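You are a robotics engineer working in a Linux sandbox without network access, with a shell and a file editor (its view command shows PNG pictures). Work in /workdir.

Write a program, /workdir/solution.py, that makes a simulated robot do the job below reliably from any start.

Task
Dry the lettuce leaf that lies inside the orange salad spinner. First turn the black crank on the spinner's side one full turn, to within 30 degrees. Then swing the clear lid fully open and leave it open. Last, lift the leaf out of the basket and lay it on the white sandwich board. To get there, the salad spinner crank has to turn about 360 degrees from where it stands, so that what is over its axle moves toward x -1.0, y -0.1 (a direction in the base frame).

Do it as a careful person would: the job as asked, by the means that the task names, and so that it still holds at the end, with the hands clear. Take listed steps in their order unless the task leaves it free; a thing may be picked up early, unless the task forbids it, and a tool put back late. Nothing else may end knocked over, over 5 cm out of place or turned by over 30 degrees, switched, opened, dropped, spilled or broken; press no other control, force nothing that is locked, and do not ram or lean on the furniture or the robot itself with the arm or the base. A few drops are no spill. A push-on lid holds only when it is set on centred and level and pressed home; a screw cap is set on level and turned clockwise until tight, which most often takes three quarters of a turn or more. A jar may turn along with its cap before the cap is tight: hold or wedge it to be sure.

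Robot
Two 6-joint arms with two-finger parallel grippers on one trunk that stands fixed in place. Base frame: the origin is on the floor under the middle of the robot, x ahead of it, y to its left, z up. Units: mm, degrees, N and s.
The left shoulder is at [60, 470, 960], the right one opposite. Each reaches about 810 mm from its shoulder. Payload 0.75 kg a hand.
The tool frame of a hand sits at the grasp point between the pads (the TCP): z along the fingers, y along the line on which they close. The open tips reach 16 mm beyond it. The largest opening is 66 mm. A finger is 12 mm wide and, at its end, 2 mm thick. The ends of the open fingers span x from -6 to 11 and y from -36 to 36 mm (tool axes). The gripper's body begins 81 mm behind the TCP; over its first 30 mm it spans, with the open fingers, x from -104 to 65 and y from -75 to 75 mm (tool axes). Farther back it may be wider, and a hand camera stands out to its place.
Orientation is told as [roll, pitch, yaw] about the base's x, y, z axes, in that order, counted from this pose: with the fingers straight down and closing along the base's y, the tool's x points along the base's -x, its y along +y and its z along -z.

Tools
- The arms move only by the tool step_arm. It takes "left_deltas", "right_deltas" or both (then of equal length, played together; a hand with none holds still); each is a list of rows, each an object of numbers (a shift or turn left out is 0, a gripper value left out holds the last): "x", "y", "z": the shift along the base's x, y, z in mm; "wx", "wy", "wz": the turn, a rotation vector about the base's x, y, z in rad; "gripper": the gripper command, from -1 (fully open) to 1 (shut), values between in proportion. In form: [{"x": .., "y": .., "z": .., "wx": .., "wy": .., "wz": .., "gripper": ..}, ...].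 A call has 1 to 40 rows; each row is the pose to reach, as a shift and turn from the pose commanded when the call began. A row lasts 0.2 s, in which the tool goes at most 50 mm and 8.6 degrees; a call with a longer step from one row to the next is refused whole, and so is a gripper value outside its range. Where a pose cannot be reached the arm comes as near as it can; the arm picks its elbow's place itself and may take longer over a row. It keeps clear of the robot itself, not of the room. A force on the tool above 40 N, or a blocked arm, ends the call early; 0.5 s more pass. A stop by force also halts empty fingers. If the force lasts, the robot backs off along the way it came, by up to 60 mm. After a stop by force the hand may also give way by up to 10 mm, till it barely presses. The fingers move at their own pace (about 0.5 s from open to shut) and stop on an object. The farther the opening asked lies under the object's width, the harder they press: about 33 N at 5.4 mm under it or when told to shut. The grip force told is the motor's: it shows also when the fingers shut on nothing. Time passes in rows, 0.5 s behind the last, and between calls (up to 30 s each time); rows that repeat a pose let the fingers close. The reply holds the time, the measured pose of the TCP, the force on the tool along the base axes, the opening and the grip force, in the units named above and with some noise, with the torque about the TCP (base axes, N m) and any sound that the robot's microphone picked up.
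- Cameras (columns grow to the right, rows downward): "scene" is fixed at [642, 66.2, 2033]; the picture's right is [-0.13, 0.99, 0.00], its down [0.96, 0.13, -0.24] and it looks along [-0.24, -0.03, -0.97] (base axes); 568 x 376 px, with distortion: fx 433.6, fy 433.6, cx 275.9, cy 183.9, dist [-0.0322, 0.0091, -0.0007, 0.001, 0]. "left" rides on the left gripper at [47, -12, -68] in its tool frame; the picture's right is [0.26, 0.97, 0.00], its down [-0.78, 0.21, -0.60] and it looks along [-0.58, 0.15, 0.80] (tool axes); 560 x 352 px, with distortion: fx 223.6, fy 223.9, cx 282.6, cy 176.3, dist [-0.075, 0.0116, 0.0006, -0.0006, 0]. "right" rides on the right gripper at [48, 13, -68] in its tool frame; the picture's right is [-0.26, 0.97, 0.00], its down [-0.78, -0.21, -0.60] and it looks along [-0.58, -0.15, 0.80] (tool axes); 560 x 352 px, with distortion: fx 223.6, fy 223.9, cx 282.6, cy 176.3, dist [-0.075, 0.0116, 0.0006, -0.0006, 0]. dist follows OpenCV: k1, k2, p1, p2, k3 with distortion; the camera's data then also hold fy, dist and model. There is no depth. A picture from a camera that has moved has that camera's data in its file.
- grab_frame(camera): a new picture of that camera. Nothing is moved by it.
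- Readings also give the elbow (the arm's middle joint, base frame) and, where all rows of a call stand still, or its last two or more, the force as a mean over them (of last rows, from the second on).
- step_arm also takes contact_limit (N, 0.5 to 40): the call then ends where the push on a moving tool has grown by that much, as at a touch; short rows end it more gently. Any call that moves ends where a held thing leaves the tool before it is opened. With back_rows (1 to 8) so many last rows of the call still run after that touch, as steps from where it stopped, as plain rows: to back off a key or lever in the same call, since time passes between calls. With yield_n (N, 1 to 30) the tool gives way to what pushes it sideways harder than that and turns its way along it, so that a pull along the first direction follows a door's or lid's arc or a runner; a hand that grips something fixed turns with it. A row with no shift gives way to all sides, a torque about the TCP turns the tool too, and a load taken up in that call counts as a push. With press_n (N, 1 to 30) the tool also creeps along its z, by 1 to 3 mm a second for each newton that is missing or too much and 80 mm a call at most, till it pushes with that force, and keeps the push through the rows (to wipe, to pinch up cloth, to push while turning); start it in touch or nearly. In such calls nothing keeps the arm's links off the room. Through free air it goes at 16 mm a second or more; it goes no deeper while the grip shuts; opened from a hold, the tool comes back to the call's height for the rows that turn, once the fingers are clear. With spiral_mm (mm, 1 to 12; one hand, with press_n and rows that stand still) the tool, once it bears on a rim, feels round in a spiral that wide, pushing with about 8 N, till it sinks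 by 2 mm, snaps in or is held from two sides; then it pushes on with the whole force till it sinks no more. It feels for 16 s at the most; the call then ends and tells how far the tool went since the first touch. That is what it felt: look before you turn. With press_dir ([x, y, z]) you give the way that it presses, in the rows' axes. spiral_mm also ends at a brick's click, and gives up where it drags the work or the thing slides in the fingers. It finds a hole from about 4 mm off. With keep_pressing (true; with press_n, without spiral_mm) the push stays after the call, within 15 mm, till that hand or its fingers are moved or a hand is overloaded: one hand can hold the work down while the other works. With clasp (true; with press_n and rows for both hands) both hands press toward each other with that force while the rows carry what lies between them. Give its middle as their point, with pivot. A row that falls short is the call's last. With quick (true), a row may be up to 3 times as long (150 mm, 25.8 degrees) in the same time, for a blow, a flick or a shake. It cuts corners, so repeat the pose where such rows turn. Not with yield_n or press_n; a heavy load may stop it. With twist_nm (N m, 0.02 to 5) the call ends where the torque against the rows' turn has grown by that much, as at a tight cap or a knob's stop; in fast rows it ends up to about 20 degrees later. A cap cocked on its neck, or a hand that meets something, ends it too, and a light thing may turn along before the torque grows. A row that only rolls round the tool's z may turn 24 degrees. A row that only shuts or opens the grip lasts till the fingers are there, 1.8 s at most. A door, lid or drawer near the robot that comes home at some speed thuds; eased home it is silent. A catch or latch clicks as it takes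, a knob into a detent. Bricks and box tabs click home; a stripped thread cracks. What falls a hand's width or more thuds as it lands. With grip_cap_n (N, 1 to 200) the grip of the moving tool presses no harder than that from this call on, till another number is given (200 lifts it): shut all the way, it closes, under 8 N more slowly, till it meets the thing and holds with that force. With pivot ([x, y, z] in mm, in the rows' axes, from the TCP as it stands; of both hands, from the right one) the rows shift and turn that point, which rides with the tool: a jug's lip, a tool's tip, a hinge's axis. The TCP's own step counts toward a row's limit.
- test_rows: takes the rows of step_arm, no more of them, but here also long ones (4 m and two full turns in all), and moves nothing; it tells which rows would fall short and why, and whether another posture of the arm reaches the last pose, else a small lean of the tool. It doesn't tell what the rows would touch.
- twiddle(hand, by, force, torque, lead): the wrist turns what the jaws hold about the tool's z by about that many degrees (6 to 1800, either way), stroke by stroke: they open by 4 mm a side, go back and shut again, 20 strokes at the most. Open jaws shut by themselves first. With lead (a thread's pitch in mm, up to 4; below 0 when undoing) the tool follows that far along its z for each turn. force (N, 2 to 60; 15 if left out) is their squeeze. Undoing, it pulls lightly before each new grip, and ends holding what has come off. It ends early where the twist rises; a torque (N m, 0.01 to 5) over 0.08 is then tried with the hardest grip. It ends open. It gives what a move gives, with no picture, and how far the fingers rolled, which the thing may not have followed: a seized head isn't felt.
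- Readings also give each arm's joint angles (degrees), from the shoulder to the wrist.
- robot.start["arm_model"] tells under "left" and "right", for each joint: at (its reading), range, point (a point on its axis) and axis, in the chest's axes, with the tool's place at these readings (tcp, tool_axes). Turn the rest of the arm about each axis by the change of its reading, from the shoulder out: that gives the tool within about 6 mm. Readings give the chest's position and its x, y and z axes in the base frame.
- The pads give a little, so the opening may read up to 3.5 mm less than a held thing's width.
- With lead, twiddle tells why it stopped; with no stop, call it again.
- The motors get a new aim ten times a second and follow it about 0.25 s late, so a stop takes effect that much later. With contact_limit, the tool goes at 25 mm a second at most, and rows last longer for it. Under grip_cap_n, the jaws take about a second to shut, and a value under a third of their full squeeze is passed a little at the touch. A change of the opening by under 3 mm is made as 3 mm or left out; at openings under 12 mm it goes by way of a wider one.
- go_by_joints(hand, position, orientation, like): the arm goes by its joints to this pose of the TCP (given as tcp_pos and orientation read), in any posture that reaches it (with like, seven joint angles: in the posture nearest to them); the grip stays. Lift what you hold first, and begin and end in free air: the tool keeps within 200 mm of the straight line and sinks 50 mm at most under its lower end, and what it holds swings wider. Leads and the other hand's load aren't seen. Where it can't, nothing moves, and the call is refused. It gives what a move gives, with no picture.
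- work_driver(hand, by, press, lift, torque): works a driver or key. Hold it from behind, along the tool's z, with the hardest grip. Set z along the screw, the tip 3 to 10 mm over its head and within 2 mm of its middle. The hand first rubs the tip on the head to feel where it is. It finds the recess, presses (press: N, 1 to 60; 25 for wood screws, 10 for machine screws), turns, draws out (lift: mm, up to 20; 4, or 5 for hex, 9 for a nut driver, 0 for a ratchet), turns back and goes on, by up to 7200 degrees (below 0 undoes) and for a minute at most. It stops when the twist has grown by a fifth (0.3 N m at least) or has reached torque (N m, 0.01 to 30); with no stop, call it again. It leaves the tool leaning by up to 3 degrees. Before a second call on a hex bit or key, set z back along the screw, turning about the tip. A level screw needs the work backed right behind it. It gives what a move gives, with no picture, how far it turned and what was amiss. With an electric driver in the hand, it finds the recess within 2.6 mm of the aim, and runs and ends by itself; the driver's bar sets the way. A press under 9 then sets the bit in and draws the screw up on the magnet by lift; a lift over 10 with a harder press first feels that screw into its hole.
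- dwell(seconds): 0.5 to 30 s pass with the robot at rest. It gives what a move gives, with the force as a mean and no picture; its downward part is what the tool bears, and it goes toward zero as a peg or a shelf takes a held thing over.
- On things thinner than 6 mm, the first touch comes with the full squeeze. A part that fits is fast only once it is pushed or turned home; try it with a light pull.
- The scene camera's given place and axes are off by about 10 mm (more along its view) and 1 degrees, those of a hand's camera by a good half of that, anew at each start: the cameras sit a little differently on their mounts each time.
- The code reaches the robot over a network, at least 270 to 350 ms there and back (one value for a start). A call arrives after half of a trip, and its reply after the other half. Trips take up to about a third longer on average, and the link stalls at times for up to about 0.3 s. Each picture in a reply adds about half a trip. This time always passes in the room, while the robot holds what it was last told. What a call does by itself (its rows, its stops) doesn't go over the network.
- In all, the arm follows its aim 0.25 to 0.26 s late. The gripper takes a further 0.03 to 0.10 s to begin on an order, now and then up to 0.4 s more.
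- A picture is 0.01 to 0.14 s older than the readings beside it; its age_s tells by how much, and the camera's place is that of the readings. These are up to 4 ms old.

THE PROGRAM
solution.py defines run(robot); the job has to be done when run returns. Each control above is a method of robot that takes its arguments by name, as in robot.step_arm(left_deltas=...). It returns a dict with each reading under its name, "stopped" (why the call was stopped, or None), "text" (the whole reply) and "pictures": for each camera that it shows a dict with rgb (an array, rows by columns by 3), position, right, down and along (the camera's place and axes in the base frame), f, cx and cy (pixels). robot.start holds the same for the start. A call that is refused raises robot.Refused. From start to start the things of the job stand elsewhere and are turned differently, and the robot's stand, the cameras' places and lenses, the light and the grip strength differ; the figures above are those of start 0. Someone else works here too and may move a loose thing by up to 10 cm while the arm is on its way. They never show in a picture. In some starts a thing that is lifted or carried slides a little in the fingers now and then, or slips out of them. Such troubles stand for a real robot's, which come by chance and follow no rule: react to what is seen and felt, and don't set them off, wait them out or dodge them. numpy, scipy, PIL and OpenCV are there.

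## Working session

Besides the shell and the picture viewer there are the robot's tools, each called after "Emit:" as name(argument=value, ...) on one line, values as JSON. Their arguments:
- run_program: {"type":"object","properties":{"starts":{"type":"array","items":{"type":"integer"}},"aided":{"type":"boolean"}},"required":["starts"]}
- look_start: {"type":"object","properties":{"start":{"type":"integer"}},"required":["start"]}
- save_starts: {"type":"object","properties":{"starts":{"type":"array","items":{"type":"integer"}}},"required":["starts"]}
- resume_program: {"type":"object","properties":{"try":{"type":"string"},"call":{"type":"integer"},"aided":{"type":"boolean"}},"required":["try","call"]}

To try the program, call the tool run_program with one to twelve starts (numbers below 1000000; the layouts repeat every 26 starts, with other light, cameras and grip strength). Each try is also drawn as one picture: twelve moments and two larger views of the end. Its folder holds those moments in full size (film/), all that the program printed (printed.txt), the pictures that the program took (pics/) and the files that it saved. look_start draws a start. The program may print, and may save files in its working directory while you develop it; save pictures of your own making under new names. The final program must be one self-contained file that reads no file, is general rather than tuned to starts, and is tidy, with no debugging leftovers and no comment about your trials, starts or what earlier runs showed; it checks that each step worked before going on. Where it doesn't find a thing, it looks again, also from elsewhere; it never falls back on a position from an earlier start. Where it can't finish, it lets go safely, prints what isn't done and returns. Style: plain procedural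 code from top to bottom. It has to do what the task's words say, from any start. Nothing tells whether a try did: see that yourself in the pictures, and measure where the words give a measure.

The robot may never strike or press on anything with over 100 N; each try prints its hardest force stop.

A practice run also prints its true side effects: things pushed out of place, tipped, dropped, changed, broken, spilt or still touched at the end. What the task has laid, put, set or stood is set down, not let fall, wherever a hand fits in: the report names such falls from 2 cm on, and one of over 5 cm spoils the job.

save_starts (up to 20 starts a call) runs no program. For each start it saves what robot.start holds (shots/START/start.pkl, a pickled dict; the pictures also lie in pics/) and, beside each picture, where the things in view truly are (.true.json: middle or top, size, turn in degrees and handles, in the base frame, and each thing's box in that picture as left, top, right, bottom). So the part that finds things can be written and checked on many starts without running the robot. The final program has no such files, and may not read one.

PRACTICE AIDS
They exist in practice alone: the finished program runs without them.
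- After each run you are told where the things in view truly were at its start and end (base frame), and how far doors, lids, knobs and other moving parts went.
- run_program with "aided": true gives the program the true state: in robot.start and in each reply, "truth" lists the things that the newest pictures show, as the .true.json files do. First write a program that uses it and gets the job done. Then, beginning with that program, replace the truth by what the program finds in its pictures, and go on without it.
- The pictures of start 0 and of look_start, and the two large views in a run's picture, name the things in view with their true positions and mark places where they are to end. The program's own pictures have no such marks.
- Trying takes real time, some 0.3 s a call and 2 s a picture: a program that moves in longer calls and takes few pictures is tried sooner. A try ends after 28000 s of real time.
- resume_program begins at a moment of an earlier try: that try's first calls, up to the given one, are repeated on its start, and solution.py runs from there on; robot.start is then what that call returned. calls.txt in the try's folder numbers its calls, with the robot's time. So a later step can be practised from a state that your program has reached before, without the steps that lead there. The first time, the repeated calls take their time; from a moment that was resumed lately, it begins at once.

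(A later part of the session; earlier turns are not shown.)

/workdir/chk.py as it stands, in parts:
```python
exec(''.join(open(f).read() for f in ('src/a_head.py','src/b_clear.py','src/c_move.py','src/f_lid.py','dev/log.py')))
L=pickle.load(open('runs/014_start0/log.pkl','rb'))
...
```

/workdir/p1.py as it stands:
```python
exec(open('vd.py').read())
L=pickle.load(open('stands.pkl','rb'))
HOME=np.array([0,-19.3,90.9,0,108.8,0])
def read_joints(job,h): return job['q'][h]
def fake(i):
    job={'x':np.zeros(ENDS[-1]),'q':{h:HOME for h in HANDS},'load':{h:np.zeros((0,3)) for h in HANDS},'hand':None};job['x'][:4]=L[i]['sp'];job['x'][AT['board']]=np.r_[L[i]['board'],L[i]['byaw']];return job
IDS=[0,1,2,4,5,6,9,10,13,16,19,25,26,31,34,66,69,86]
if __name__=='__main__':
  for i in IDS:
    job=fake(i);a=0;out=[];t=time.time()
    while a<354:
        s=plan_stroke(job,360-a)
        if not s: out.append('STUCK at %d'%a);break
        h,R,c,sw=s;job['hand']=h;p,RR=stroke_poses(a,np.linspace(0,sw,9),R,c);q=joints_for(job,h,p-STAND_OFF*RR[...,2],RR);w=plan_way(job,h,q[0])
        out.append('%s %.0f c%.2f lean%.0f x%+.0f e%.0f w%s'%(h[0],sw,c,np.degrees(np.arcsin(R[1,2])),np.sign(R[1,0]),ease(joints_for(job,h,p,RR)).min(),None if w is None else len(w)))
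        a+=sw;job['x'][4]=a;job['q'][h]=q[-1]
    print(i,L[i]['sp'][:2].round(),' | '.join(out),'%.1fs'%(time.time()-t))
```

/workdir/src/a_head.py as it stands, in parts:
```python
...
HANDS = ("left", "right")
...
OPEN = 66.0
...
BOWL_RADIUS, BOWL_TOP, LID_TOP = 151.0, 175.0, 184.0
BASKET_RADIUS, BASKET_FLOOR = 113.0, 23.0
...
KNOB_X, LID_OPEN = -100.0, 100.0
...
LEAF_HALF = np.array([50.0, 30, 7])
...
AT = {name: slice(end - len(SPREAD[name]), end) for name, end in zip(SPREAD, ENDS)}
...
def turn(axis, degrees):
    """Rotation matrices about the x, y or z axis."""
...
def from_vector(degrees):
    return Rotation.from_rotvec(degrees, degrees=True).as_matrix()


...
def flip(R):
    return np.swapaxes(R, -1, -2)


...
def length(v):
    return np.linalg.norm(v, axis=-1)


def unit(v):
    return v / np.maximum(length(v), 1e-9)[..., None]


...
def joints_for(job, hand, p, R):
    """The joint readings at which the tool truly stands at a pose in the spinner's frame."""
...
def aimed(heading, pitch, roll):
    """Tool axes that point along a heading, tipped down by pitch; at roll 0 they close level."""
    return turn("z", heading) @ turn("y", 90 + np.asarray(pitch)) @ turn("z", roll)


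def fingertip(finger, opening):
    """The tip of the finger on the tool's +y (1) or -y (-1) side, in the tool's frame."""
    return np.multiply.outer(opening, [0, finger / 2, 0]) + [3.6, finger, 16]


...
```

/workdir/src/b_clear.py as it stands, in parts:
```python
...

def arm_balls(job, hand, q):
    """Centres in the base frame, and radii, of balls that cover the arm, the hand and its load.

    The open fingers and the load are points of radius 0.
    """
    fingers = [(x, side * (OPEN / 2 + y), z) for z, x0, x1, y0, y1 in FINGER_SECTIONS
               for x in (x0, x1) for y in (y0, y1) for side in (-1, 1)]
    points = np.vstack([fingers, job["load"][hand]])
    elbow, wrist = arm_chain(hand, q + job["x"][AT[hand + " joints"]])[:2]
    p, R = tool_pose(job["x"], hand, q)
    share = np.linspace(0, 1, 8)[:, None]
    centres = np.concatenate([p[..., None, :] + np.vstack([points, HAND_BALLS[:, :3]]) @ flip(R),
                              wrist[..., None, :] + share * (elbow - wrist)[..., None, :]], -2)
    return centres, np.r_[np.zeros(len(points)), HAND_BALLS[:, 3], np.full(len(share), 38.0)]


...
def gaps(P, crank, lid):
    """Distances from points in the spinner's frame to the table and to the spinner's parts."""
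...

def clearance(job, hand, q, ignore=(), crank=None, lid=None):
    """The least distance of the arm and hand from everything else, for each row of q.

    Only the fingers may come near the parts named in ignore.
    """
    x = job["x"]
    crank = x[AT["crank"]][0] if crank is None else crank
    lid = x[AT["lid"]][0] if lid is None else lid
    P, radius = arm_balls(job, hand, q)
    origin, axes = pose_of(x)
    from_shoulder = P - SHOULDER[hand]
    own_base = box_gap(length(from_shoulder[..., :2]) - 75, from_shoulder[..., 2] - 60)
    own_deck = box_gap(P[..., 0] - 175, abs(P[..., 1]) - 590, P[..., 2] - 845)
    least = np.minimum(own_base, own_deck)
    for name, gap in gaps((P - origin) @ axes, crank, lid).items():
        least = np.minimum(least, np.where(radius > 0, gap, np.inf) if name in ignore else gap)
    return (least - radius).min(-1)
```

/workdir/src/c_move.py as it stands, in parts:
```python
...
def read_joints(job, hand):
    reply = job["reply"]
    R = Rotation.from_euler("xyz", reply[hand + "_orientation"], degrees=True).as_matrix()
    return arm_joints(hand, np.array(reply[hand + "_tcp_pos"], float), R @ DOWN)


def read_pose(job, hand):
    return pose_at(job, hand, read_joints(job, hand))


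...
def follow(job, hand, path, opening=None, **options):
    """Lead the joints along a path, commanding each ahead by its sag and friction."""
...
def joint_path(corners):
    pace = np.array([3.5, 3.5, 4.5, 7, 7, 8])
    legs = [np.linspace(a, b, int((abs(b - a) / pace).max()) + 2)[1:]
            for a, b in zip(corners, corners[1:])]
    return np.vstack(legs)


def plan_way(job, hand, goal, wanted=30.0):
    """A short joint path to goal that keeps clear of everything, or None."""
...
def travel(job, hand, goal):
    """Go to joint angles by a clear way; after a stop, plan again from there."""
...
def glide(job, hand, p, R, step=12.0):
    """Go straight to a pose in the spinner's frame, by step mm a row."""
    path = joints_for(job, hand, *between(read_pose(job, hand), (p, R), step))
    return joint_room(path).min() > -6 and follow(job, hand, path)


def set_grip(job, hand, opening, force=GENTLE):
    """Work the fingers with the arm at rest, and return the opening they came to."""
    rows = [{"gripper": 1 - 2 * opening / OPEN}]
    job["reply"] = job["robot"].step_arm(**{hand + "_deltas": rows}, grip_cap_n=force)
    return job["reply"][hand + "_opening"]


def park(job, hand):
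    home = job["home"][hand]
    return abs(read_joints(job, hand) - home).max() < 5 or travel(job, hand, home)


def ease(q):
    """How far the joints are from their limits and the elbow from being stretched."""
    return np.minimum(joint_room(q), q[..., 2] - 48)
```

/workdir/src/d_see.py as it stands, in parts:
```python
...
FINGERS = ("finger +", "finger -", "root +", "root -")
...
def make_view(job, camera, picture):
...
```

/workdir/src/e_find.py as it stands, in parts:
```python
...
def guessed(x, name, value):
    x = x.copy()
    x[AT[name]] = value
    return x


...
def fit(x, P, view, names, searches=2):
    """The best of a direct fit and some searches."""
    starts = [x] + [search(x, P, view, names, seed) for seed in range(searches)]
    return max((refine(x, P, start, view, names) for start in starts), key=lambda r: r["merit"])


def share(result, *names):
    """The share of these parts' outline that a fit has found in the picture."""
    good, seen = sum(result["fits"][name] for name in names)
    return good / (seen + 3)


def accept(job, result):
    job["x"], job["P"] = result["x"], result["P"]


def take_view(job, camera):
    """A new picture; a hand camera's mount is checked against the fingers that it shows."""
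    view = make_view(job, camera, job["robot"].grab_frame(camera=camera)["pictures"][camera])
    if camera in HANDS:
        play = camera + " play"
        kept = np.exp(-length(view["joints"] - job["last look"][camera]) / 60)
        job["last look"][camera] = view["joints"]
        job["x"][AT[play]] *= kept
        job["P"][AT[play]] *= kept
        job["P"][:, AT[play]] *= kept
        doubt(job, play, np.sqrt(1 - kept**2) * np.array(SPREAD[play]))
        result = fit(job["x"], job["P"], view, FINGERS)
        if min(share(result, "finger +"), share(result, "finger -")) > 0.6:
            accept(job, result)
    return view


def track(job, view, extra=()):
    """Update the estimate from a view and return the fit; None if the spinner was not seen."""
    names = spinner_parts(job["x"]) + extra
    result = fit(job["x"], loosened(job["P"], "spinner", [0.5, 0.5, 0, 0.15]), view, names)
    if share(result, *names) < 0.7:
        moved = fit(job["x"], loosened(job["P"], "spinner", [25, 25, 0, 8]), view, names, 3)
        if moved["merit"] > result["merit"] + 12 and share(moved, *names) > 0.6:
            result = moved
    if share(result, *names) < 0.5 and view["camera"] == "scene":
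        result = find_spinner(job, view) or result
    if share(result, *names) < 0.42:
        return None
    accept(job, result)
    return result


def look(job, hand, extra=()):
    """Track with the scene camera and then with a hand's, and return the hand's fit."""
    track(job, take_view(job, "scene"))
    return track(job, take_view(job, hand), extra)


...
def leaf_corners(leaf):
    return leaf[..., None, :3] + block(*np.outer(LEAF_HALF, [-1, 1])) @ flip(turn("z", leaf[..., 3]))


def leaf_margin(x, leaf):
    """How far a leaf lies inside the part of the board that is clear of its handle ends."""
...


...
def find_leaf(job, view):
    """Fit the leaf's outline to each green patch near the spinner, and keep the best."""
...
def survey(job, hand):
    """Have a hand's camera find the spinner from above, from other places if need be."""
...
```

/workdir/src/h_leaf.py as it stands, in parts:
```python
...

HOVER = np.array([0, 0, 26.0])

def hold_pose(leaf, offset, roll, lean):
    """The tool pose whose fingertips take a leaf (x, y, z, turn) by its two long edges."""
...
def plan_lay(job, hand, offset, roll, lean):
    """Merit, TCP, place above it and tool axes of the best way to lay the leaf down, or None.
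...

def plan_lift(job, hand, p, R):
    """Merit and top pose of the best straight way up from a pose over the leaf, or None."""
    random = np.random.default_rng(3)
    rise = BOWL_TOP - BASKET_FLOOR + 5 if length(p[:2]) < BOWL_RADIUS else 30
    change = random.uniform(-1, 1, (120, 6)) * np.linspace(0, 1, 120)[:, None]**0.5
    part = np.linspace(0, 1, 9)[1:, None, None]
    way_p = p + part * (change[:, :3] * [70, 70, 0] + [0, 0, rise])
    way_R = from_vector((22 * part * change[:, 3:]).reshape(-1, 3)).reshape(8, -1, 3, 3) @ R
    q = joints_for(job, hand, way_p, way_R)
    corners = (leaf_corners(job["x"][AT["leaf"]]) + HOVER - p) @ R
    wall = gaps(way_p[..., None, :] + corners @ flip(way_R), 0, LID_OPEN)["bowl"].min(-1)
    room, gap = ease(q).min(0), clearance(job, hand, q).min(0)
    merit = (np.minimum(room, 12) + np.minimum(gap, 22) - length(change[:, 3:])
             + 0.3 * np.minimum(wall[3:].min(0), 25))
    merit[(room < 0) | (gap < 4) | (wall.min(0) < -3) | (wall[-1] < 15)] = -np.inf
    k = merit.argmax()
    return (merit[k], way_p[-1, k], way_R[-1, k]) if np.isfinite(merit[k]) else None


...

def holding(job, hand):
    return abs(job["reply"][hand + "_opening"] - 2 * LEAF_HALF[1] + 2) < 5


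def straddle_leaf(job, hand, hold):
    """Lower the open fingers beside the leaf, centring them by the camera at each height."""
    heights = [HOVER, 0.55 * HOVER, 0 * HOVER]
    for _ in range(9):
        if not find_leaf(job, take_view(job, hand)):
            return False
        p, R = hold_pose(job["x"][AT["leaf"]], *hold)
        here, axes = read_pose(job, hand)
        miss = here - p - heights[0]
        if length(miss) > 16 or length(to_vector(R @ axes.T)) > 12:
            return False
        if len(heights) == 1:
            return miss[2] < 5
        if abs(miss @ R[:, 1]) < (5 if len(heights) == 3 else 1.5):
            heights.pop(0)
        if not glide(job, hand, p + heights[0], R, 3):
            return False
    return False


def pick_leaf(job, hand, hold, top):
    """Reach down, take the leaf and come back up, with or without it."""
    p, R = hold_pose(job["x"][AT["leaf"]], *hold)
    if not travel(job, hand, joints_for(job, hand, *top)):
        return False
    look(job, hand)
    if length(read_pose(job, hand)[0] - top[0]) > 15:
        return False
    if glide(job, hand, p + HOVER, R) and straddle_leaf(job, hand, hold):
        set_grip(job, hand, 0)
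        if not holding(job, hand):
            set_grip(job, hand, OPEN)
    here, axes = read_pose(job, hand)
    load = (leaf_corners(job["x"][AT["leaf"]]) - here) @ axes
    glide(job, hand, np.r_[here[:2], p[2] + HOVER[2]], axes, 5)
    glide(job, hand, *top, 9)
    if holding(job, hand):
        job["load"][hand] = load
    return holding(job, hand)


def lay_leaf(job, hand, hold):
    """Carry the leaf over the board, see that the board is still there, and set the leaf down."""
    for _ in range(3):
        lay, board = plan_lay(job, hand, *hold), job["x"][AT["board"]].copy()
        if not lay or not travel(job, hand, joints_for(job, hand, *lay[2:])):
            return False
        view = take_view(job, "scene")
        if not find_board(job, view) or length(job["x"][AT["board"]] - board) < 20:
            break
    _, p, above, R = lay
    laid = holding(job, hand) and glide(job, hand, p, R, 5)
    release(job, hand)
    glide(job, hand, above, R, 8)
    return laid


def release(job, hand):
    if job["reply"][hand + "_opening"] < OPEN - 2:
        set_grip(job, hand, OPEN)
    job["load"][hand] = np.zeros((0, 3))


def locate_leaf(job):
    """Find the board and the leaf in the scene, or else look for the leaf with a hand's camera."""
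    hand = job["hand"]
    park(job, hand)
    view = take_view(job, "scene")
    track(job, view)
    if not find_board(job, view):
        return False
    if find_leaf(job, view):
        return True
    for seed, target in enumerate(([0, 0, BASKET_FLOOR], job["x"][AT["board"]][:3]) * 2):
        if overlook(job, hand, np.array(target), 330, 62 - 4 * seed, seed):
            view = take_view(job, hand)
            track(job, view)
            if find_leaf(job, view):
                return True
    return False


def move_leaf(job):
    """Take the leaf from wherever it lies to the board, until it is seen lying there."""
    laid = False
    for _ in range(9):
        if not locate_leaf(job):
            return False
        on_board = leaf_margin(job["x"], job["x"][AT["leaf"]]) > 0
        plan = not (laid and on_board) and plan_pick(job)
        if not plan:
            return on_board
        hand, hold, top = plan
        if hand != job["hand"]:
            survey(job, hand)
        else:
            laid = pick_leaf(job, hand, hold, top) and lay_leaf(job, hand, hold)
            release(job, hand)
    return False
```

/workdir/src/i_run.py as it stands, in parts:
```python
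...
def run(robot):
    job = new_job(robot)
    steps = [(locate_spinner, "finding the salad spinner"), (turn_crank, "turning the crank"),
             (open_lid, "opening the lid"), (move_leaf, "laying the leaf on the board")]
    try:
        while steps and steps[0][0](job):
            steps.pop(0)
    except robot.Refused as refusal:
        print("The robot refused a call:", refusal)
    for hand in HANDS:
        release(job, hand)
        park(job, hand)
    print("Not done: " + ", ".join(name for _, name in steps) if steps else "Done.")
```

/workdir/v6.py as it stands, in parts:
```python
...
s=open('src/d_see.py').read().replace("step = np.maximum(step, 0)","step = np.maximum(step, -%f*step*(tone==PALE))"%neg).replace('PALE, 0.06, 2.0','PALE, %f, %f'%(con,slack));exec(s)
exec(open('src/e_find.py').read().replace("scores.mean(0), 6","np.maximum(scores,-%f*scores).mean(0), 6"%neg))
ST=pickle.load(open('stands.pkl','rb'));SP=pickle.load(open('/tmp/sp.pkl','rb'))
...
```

```bash
cd /workdir && python3 - <<'E'
s=open('src/e_find.py').read()
s=s.replace('''    """A new picture; a hand camera's mount is checked against the fingers that it shows."""
''','''    """A new picture. The farther a hand has moved since its last, the less is known of its play."""
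''')
s=s.replace('''        result = fit(job["x"], job["P"], view, FINGERS)
        if min(share(result, "finger +"), share(result, "finger -")) > 0.6:
            accept(job, result)
    return view
''','''    return view


def calibrate_cameras(job):
    """Fit each hand camera's mount to its fingers, in the mean of pictures from several poses."""
    wrist_turns = ((-35, 60), (-65, -30), (-20, -70), (-50, 120), (-80, 40), (0, 90), (-40, -120))
    for hand in HANDS:
        release(job, hand)
        pictures = [job["robot"].start["pictures"][hand]["rgb"]]
        for wrist_turn in wrist_turns:
            goal = job["home"][hand] + np.r_[0, 0, 0, 0, wrist_turn]
            follow(job, hand, joint_path([read_joints(job, hand), goal]))
            picture = job["robot"].grab_frame(camera=hand)["pictures"][hand]
            pictures.append(picture["rgb"])
            view = make_view(job, hand, dict(picture, rgb=np.mean(pictures, 0)))
            result = fit(job["x"], job["P"], view, FINGERS, 4)
            found = min(share(result, "finger +"), share(result, "finger -"))
            if found > 0.86 and len(pictures) > 2:
                break
        if not park(job, hand) or found < 0.7:
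            return False
        accept(job, result)
    return True
''')
open('src/e_find.py','w').write(s)

s=open('src/c_move.py').read()
s=s.replace('''def park(job, hand):''','''def release(job, hand):
    """Open the fingers fully. They skip small changes, so from nearly open they first close a bit."""
    missing = OPEN - job["reply"][hand + "_opening"]
    if 0.9 < missing < 4:
        set_grip(job, hand, OPEN - 8)
    if missing > 0.9:
        set_grip(job, hand, OPEN)
    job["load"][hand] = np.zeros((0, 3))


def park(job, hand):''')
open('src/c_move.py','w').write(s)

s=open('src/b_clear.py').read()
s=s.replace('def arm_balls(job, hand, q):','def arm_balls(job, hand, q, opening=OPEN):').replace('side * (OPEN / 2 + y)','side * (opening / 2 + y)').replace('The open fingers and','The fingers and')
s=s.replace('crank=None, lid=None):','crank=None, lid=None, opening=OPEN):').replace('arm_balls(job, hand, q)\n','arm_balls(job, hand, q, opening)\n')
open('src/b_clear.py','w').write(s)

s=open('src/i_run.py').read()
s=s.replace('''    steps = [(locate_spinner, "finding the salad spinner"), (turn_crank, "turning the crank"),
             (open_lid, "opening the lid"), (move_leaf, "laying the leaf on the board")]''','''    steps = [(locate_spinner, "finding the salad spinner"),
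             (calibrate_cameras, "calibrating the hand cameras"),
             (turn_crank, "turning the crank"),
             (open_lid, "opening the lid"),
             (move_leaf, "laying the leaf on the board")]''')
open('src/i_run.py','w').write(s)

s=open('src/h_leaf.py').read()
a=s.index('def release(');b=s.index('def locate_leaf(')
s=s[:a]+s[b:]
a=s.index('def plan_lift(');b=s.index('def holding(')
s=s[:a]+'''def plan_lift(job, hand, p, R, opening=OPEN):
    """Merit and top pose of the best straight way up from a pose over the leaf, or None."""
    random = np.random.default_rng(3)
    rise = BOWL_TOP - BASKET_FLOOR + 5 if length(p[:2]) < BOWL_RADIUS else 30
    change = random.uniform(-1, 1, (120, 6)) * np.linspace(0, 1, 120)[:, None]**0.5
    part = np.linspace(0, 1, 9)[1:, None, None]
    way_p = p + part * (change[:, :3] * [70, 70, 0] + [0, 0, rise])
    way_R = from_vector((22 * part * change[:, 3:]).reshape(-1, 3)).reshape(8, -1, 3, 3) @ R
    q = joints_for(job, hand, way_p, way_R)
    load = (leaf_corners(job["x"][AT["leaf"]]) + HOVER - p) @ R * (opening > 0)
    wall = gaps(way_p[..., None, :] + load @ flip(way_R), 0, LID_OPEN)["bowl"].min(-1)
    room, gap = ease(q).min(0), clearance(job, hand, q, opening=opening).min(0)
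    merit = (np.minimum(room, 12) + np.minimum(gap, 22) - length(change[:, 3:])
             + 0.3 * np.minimum(wall[3:].min(0), 25))
    merit[(room < -3) | (gap < 4) | (wall.min(0) < -3) | (wall[-1] < 15)] = -np.inf
    k = merit.argmax()
    return (merit[k], way_p[-1, k], way_R[-1, k]) if np.isfinite(merit[k]) else None


def plan_pick(job, seed):
    """Merit, hand, hold and top pose that best suit both taking and laying the leaf, or None.

    The seed varies the choice among nearly equal holds.
    """
    holds = np.mgrid[-24:25:12, 0:181:180, -45:46:7.5].reshape(3, -1).T
    p, R = map(np.array, zip(*(hold_pose(job["x"][AT["leaf"]], *hold) for hold in holds)))
    whim = np.random.default_rng(seed).uniform(0, seed, len(holds))
    ranked, options = [], []
    for hand in HANDS:
        q = joints_for(job, hand, p, R)
        room, gap = ease(q), clearance(job, hand, q, GROUND)
        merit = (np.minimum(room, 12) + np.minimum(gap, 22) - abs(holds) @ [0.3, 0, 0.1]
                 + 6 * (hand == job["hand"]) + whim)
        ranked += [(merit[k], hand, k) for k in np.flatnonzero((room > 0) & (gap > 4))]
    for merit, hand, k in sorted(ranked, reverse=True):
        lay = len(options) < 10 and plan_lay(job, hand, *holds[k])
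        lift = lay and plan_lift(job, hand, p[k] + HOVER, R[k])
        if lift:
            options.append((merit + lay[0] + lift[0], hand, holds[k], lift[1:]))
    return max(options, key=lambda option: option[0], default=None)


def plan_push(job, start, end):
    """The hand, TCPs, tool axes and top pose that lead the shut fingertips along a line, or None."""
    random = np.random.default_rng(4)
    R = aimed(*random.uniform([-180, 45, -180], [180, 90, 180], (4000, 3)).T)
    p = np.array([start, end])[:, None] - R @ fingertip(0, 0)
    ranked = []
    for hand in HANDS:
        q = joints_for(job, hand, p, R)
        room = ease(q).min(0)
        usable = np.flatnonzero(room > 0)
        gap = clearance(job, hand, q[:, usable], GROUND + ("bowl",), opening=0).min(0)
        ranked += [(min(room[k], 12) + min(free, 20) + 6 * (hand == job["hand"]), hand, k)
                   for k, free in zip(usable, gap) if free > 4]
    for _, hand, k in sorted(ranked, reverse=True)[:25]:
        lift = plan_lift(job, hand, p[0, k] + HOVER, R[k], 0)
        if lift:
            return hand, p[:, k], R[k], lift[1:]
    return None


def plan_nudge(job):
    """A short push that brings the leaf to where the hand has room to take it, or None."""
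    leaf = job["x"][AT["leaf"]]
    options = []
    for axis, sign in ((1, 1), (1, -1), (0, 1), (0, -1)):
        way = sign * turn("z", leaf[3])[:, axis]
        edge = leaf[:3] - LEAF_HALF[axis] * way
        start = edge - way * np.clip(gaps(edge, 0, LID_OPEN)["bowl"] / 2, 4, 12)
        for distance in (25, 45, 65, 90):
            after = leaf + np.r_[distance * way, 0]
            if gaps(leaf_corners(after), 0, LID_OPEN)["bowl"].min() > 0:
                pick = plan_pick(dict(job, x=guessed(job["x"], "leaf", after)), 0)
                merit = pick[0] - 0.1 * distance if pick else -100 - length(after[:2])
                options.append((merit, start, edge + (distance - 4) * way))
    for _, start, end in sorted(options, key=lambda option: -option[0]):
        push = plan_push(job, start, end)
        if push:
            return push
    return None


'''+s[b:]
s=s.replace('HOVER = np.array([0, 0, 26.0])','HOVER = np.array([0, 0, 28.0])\nGROUND = ("floor", "table", "things on the table")').replace('0.55 * HOVER','0.6 * HOVER')
a=s.index('def pick_leaf(');b=s.index('def lay_leaf(')
s=s[:a]+'''def reach_top(job, hand, top):
    """Go to the top of a way down, and see that the spinner is still under it."""
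    if not travel(job, hand, joints_for(job, hand, *top)):
        return False
    look(job, hand)
    return length(read_pose(job, hand)[0] - top[0]) < 15 and glide(job, hand, *top)


def nudge_leaf(job, hand, p, R, top):
    """Reach down beside the leaf and, if it still lies there, push it along."""
    before = job["x"][AT["leaf"]]
    if reach_top(job, hand, top):
        set_grip(job, hand, 0)
        if glide(job, hand, p[0] + HOVER, R):
            find_leaf(job, take_view(job, hand))
            if length(job["x"][AT["leaf"]] - before) < 10 and glide(job, hand, p[0], R, 4):
                glide(job, hand, p[1], R, 4)
            glide(job, hand, p[0] + HOVER, R, 8)
        glide(job, hand, *top)


def pick_leaf(job, hand, hold, top):
    """Reach down, take the leaf and come back up, with or without it."""
    p, R = hold_pose(job["x"][AT["leaf"]], *hold)
    if not reach_top(job, hand, top):
        return False
    if glide(job, hand, p + HOVER, R) and straddle_leaf(job, hand, hold):
        set_grip(job, hand, 0)
        if not holding(job, hand):
            release(job, hand)
    here, axes = read_pose(job, hand)
    load = (leaf_corners(job["x"][AT["leaf"]]) - here) @ axes
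    glide(job, hand, np.r_[here[:2], p[2] + HOVER[2]], axes, 5)
    glide(job, hand, *top, 9)
    if holding(job, hand):
        job["load"][hand] = load
    return holding(job, hand)


'''+s[b:]
a=s.index('def move_leaf(')
s=s[:a]+'''def move_leaf(job):
    """Take the leaf from wherever it lies to the board, until it is seen lying there."""
    laid = False
    for attempt in range(12):
        release(job, job["hand"])
        if not locate_leaf(job):
            return False
        on_board = leaf_margin(job["x"], job["x"][AT["leaf"]]) > 0
        if laid and on_board:
            return True
        pick = plan_pick(job, attempt)
        plan = pick[1:] if pick else not on_board and plan_nudge(job)
        if not plan:
            return on_board
        if plan[0] != job["hand"]:
            survey(job, plan[0])
        elif pick:
            laid = pick_leaf(job, *plan) and lay_leaf(job, *plan[:2])
        else:
            nudge_leaf(job, *plan)
    return False
'''
open('src/h_leaf.py','w').write(s)
E
cat > p3.py <<'E'
exec(open('p1.py').read().split("if __name__")[0])
from multiprocessing import Pool
def f(a):
    i,leaf=a;job=fake(i);job['x'][AT['lid']]=100;job['x'][AT['leaf']]=leaf;t=time.time();out=[]
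    for n in range(5):
        l=job['x'][AT['leaf']].copy()
        if leaf_margin(job['x'],l)>0: out.append('OK');break
        pk=plan_pick(job,n)
        if pk:
            m,h,hold,top=pk;job['hand']=h;_,p,ab,R=plan_lay(job,h,*hold);ax=np.cross(R[:,1],[0,0,1])*(1 if hold[1]==0 else -1)
            job['q'][h]=HOME;w0=plan_way(job,h,joints_for(job,h,*top));job['q'][h]=joints_for(job,h,*top);P,RR=hold_pose(l,*hold);job['load'][h]=(leaf_corners(l)-P)@RR;w=plan_way(job,h,joints_for(job,h,ab,R));job['load'][h]=np.zeros((0,3))
            job['x'][AT['leaf']]=np.r_[(p+R@fingertip(0,0)-hold[0]*ax)[:2],18,np.degrees(np.arctan2(ax[1],ax[0]))]
            out.append('pick %s%s m%.0f lean %.0f%s'%(h[0],hold,m,np.degrees(np.arccos(-R[2,2])),' NOWAY' if w is None or w0 is None else ''))
        else:
            nd=plan_nudge(job)
            if not nd: out.append('STUCK');break
            d=nd[1][1]-nd[1][0];d=d-6*unit(d);job['hand']=nd[0];job['x'][AT['leaf']]+=np.r_[d,0];out.append('nudge %s%s'%(nd[0][0],d[:2].round()))
    return '%d leaf %s '%(i,np.round(leaf))+' | '.join(out)+' %.1fs'%(time.time()-t)
rng=np.random.default_rng(0);A=[(i,[0,-55,30,90]) for i in (0,14,86)]
for i in [0]*20+[86]*5+[13]*10+[9]*4+[6]*4:
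    while 1:
        l=np.r_[rng.uniform(-80,80,2),30,90+rng.normal()*15]
        if length(leaf_corners(l)[:,:2]).max()<112: break
    A.append((i,l))
for o in Pool(2).map(f,A,1): print(o)
E
export OMP_NUM_THREADS=1 OPENBLAS_NUM_THREADS=1; python3 p3.py | sed 's/  */ /g'; grep -E "stroke|survey" runs/019_start9/trace.txt
```

```text
0 leaf [ 0 -55 30 90] pick l[ 12. 180. 30.] m66 lean 46 | pick r[0. 0. 0.] m130 lean 0 | OK 1.9s
14 leaf [ 0 -55 30 90] pick l[ 24. 180. 30.] m88 lean 44 | OK 0.8s
86 leaf [ 0 -55 30 90] pick l[ 12. 180. 30.] m68 lean 46 | pick r[0. 0. 0.] m130 lean 0 | OK 2.0s
0 leaf [ 22. -37. 30. 100.] pick l[ 0. 180. 30.] m63 lean 46 | pick r[0. 0. 0.] m130 lean 0 | OK 1.6s
0 leaf [17. 37. 30. 79.] pick l[-12. 180. 7.5] m28 lean 37 | pick r[0. 0. 0.] m130 lean 0 | OK 1.3s
0 leaf [-32. -12. 30. 88.] nudge l[27. -1.] | pick l[ 12. 180. 15.] m69 lean 49 | pick r[ 0. 180. 0.] m131 lean 0 | OK 3.1s
0 leaf [ 18. -19. 30. 79.] pick l[ 24. 180. 7.5] m45 lean 41 | pick r[0. 0. 0.] m130 lean 0 | OK 1.4s
0 leaf [ 30. -18. 30. 88.] nudge l[-27. 1.] | pick l[ 12. 180. 22.5] m69 lean 43 | pick r[ 0. 180. 0.] m131 lean 0 | OK 3.1s
0 leaf [35. 4. 30. 95.] nudge l[-27. -3.] | pick l[ 0. 180. 15.] m67 lean 49 | pick r[ 0. 180. 0.] m131 lean 0 | OK 2.8s
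0 leaf [-23. 11. 30. 113.] pick l[ 0. 180. 7.5] m41 lean 41 | pick r[0. 0. 0.] m130 lean 0 | OK 1.5s
0 leaf [ 15. -26. 30. 94.] pick l[ 0. 180. 30.] m60 lean 46 | pick r[0. 0. 0.] m130 lean 0 | OK 1.5s
0 leaf [-15. -48. 30. 116.] nudge l[24. 12.] | pick l[ 0. 180. 30.] m73 lean 46 | pick r[ 0. 180. 0.] m131 lean 0 | OK 3.1s
0 leaf [ 13. -32. 30. 86.] pick l[ 0. 180. 30.] m61 lean 46 | pick r[0. 0. 0.] m130 lean 0 | OK 1.6s
0 leaf [41. -0. 30. 93.] nudge l[-47. -2.] | pick l[ 0. 180. 15.] m70 lean 49 | pick r[ 0. 180. 0.] m131 lean 0 | OK 3.3s
0 leaf [ 46. -14. 30. 74.] nudge l[-26. 8.] | pick l[ 12. 180. 7.5] m52 lean 41 | pick r[ 0. 180. 0.] m131 lean 0 | OK 2.9s
0 leaf [-37. 6. 30. 103.] nudge l[26. 6.] | pick l[ 0. 180. 7.5] m67 lean 41 | pick r[ 0. 180. 0.] m131 lean 0 | OK 2.7s
0 leaf [ 9. 50. 30. 74.] pick l[-12. 0. -22.5] m28 lean 49 | pick r[0. 0. 0.] m130 lean 0 | OK 1.3s
0 leaf [-34. -14. 30. 110.] nudge l[44. 16.] | pick l[ 0. 180. 15.] m67 lean 49 | pick r[ 0. 180. 0.] m131 lean 0 | OK 3.0s
0 leaf [ 8. 15. 30. 108.] pick l[ 0. 180. 7.5] m57 lean 41 | pick r[0. 0. 0.] m130 lean 0 | OK 1.5s
0 leaf [-57. -15. 30. 96.] nudge l[27. 3.] | nudge l[27. 3.] | pick l[ 24. 180. 7.5] m70 lean 41 | pick r[ 0. 180. 0.] m132 lean 0 | OK 5.3s
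0 leaf [-11. -2. 30. 98.] pick l[ 12. 180. 7.5] m57 lean 41 | pick r[0. 0. 0.] m130 lean 0 | OK 1.7s
0 leaf [ 44. -31. 30. 86.] nudge l[-27. 2.] | pick l[ 0. 180. 30.] m59 lean 46 | pick r[ 0. 180. 0.] m131 lean 0 | OK 3.6s
0 leaf [-57. 27. 30. 74.] STUCK 2.5s
86 leaf [-53. -17. 30. 83.] nudge l[27. -3.] | pick l[ 0. 180. 22.5] m53 lean 43 | pick r[ 0. 180. 0.] m132 lean 0 | OK 3.5s
86 leaf [ 10. 13. 30. 111.] pick l[ 0. 180. 7.5] m58 lean 41 | pick r[0. 0. 0.] m130 lean 0 | OK 1.3s
86 leaf [ 4. 4. 30. 61.] pick l[ 0. 0. -15.] m66 lean 51 | pick r[0. 0. 0.] m130 lean 0 | OK 1.5s
86 leaf [-49. 12. 30. 66.] nudge l[ 25. -11.] | pick l[ 0. 180. 15.] m52 lean 49 | pick r[ 0. 180. 0.] m132 lean 0 | OK 3.5s
86 leaf [ -1. -54. 30. 100.] pick l[ 12. 180. 30.] m68 lean 46 | pick r[0. 0. 0.] m130 lean 0 | OK 1.8s
13 leaf [-29. 34. 30. 105.] pick r[ 0. 0. -30.] m114 lean 30 | OK 0.7s
13 leaf [ 1. 46. 30. 75.] pick r[ 0. 0. -30.] m126 lean 30 | OK 0.7s
13 leaf [ 13. -48. 30. 108.] pick r[24. 0. 0.] m116 lean 0 | OK 0.7s
13 leaf [50. 16. 30. 85.] nudge r[-27. 2.] | pick r[ 0. 0. -22.5] m118 lean 23 | OK 2.6s
13 leaf [-19. -28. 30. 128.] nudge r[21. 17.] | pick r[ 0. 180. 22.5] m131 lean 23 | OK 2.2s
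13 leaf [45. -2. 30. 93.] nudge r[-27. -1.] | pick r[ 12. 0. -15.] m122 lean 15 | OK 2.4s
13 leaf [-13. 7. 30. 74.] pick r[ 0. 0. -15.] m120 lean 15 | OK 0.8s
13 leaf [ 1. 41. 30. 79.] pick r[ 0. 0. -30.] m127 lean 30 | OK 0.7s
13 leaf [-33. 43. 30. 82.] nudge r[27. -4.] | pick r[ 0. 0. -30.] m133 lean 30 | OK 2.6s
13 leaf [ -4. -11. 30. 101.] pick r[ 12. 0. -15.] m124 lean 15 | OK 0.7s
9 leaf [ 11. 52. 30. 100.] pick l[ 0. 0. -30.] m119 lean 30 | OK 0.7s
9 leaf [-53. -17. 30. 90.] nudge l[27. -0.] | pick l[-12. 180. 22.5] m106 lean 23 | OK 2.7s
9 leaf [-10. 14. 30. 91.] pick l[ 0. 0. -22.5] m124 lean 23 | OK 0.6s
9 leaf [ 36. -35. 30. 83.] nudge l[-47. 6.] | pick l[ 12. 180. 22.5] m130 lean 23 | OK 2.5s
6 leaf [ 58. 10. 30. 105.] nudge r[-26. -7.] | nudge r[-26. -7.] | pick r[ 0. 0. -15.] m134 lean 15 | OK 4.1s
6 leaf [-22. -27. 30. 95.] pick r[ 0. 180. 22.5] m112 lean 23 | OK 0.8s
6 leaf [-48. 2. 30. 96.] nudge r[27. 3.] | pick r[ 0. 180. 7.5] m120 lean 8 | OK 2.9s
6 leaf [ 9. -44. 30. 100.] pick r[ 0. 180. 30.] m127 lean 30 | OK 0.7s
 #1 t0 plan_stroke(360) -> right 1.0 120.0   [0.4s]
 #4 t7 survey(right) -> True   [0.6s]
 #4 t7 plan_stroke(360.0) -> right 1.0 120.0   [0.3s]
 #16 t35 make_stroke(right,1.0,120.0,359.4) -> True   [2.0s]
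 #16 t35 plan_stroke(241.5) -> right 1.0 60.39   [0.2s]
 #28 t60 make_stroke(right,1.0,60.4,359.4) -> True   [2.3s]
 #28 t60 plan_stroke(181.1) -> left 0.75 90.55   [0.2s]
 #32 t72 survey(left) -> True   [0.6s]
 #32 t72 plan_stroke(180.6) -> left 0.75 90.29   [0.2s]
 #44 t98 make_stroke(left,0.8,90.3,359.4) -> True   [1.4s]
 #44 t98 plan_stroke(94.6) -> left 1.0 86.71   [0.2s]
 #56 t123 make_stroke(left,1.0,86.7,359.4) -> True   [1.6s]
 #56 t123 plan_stroke(8.1) -> left 1.0 8.08   [0.3s]
 #68 t142 make_stroke(left,1.0,8.1,359.4) -> True   [1.3s]
 #71 t151 survey(left) -> True   [0.7s]
```

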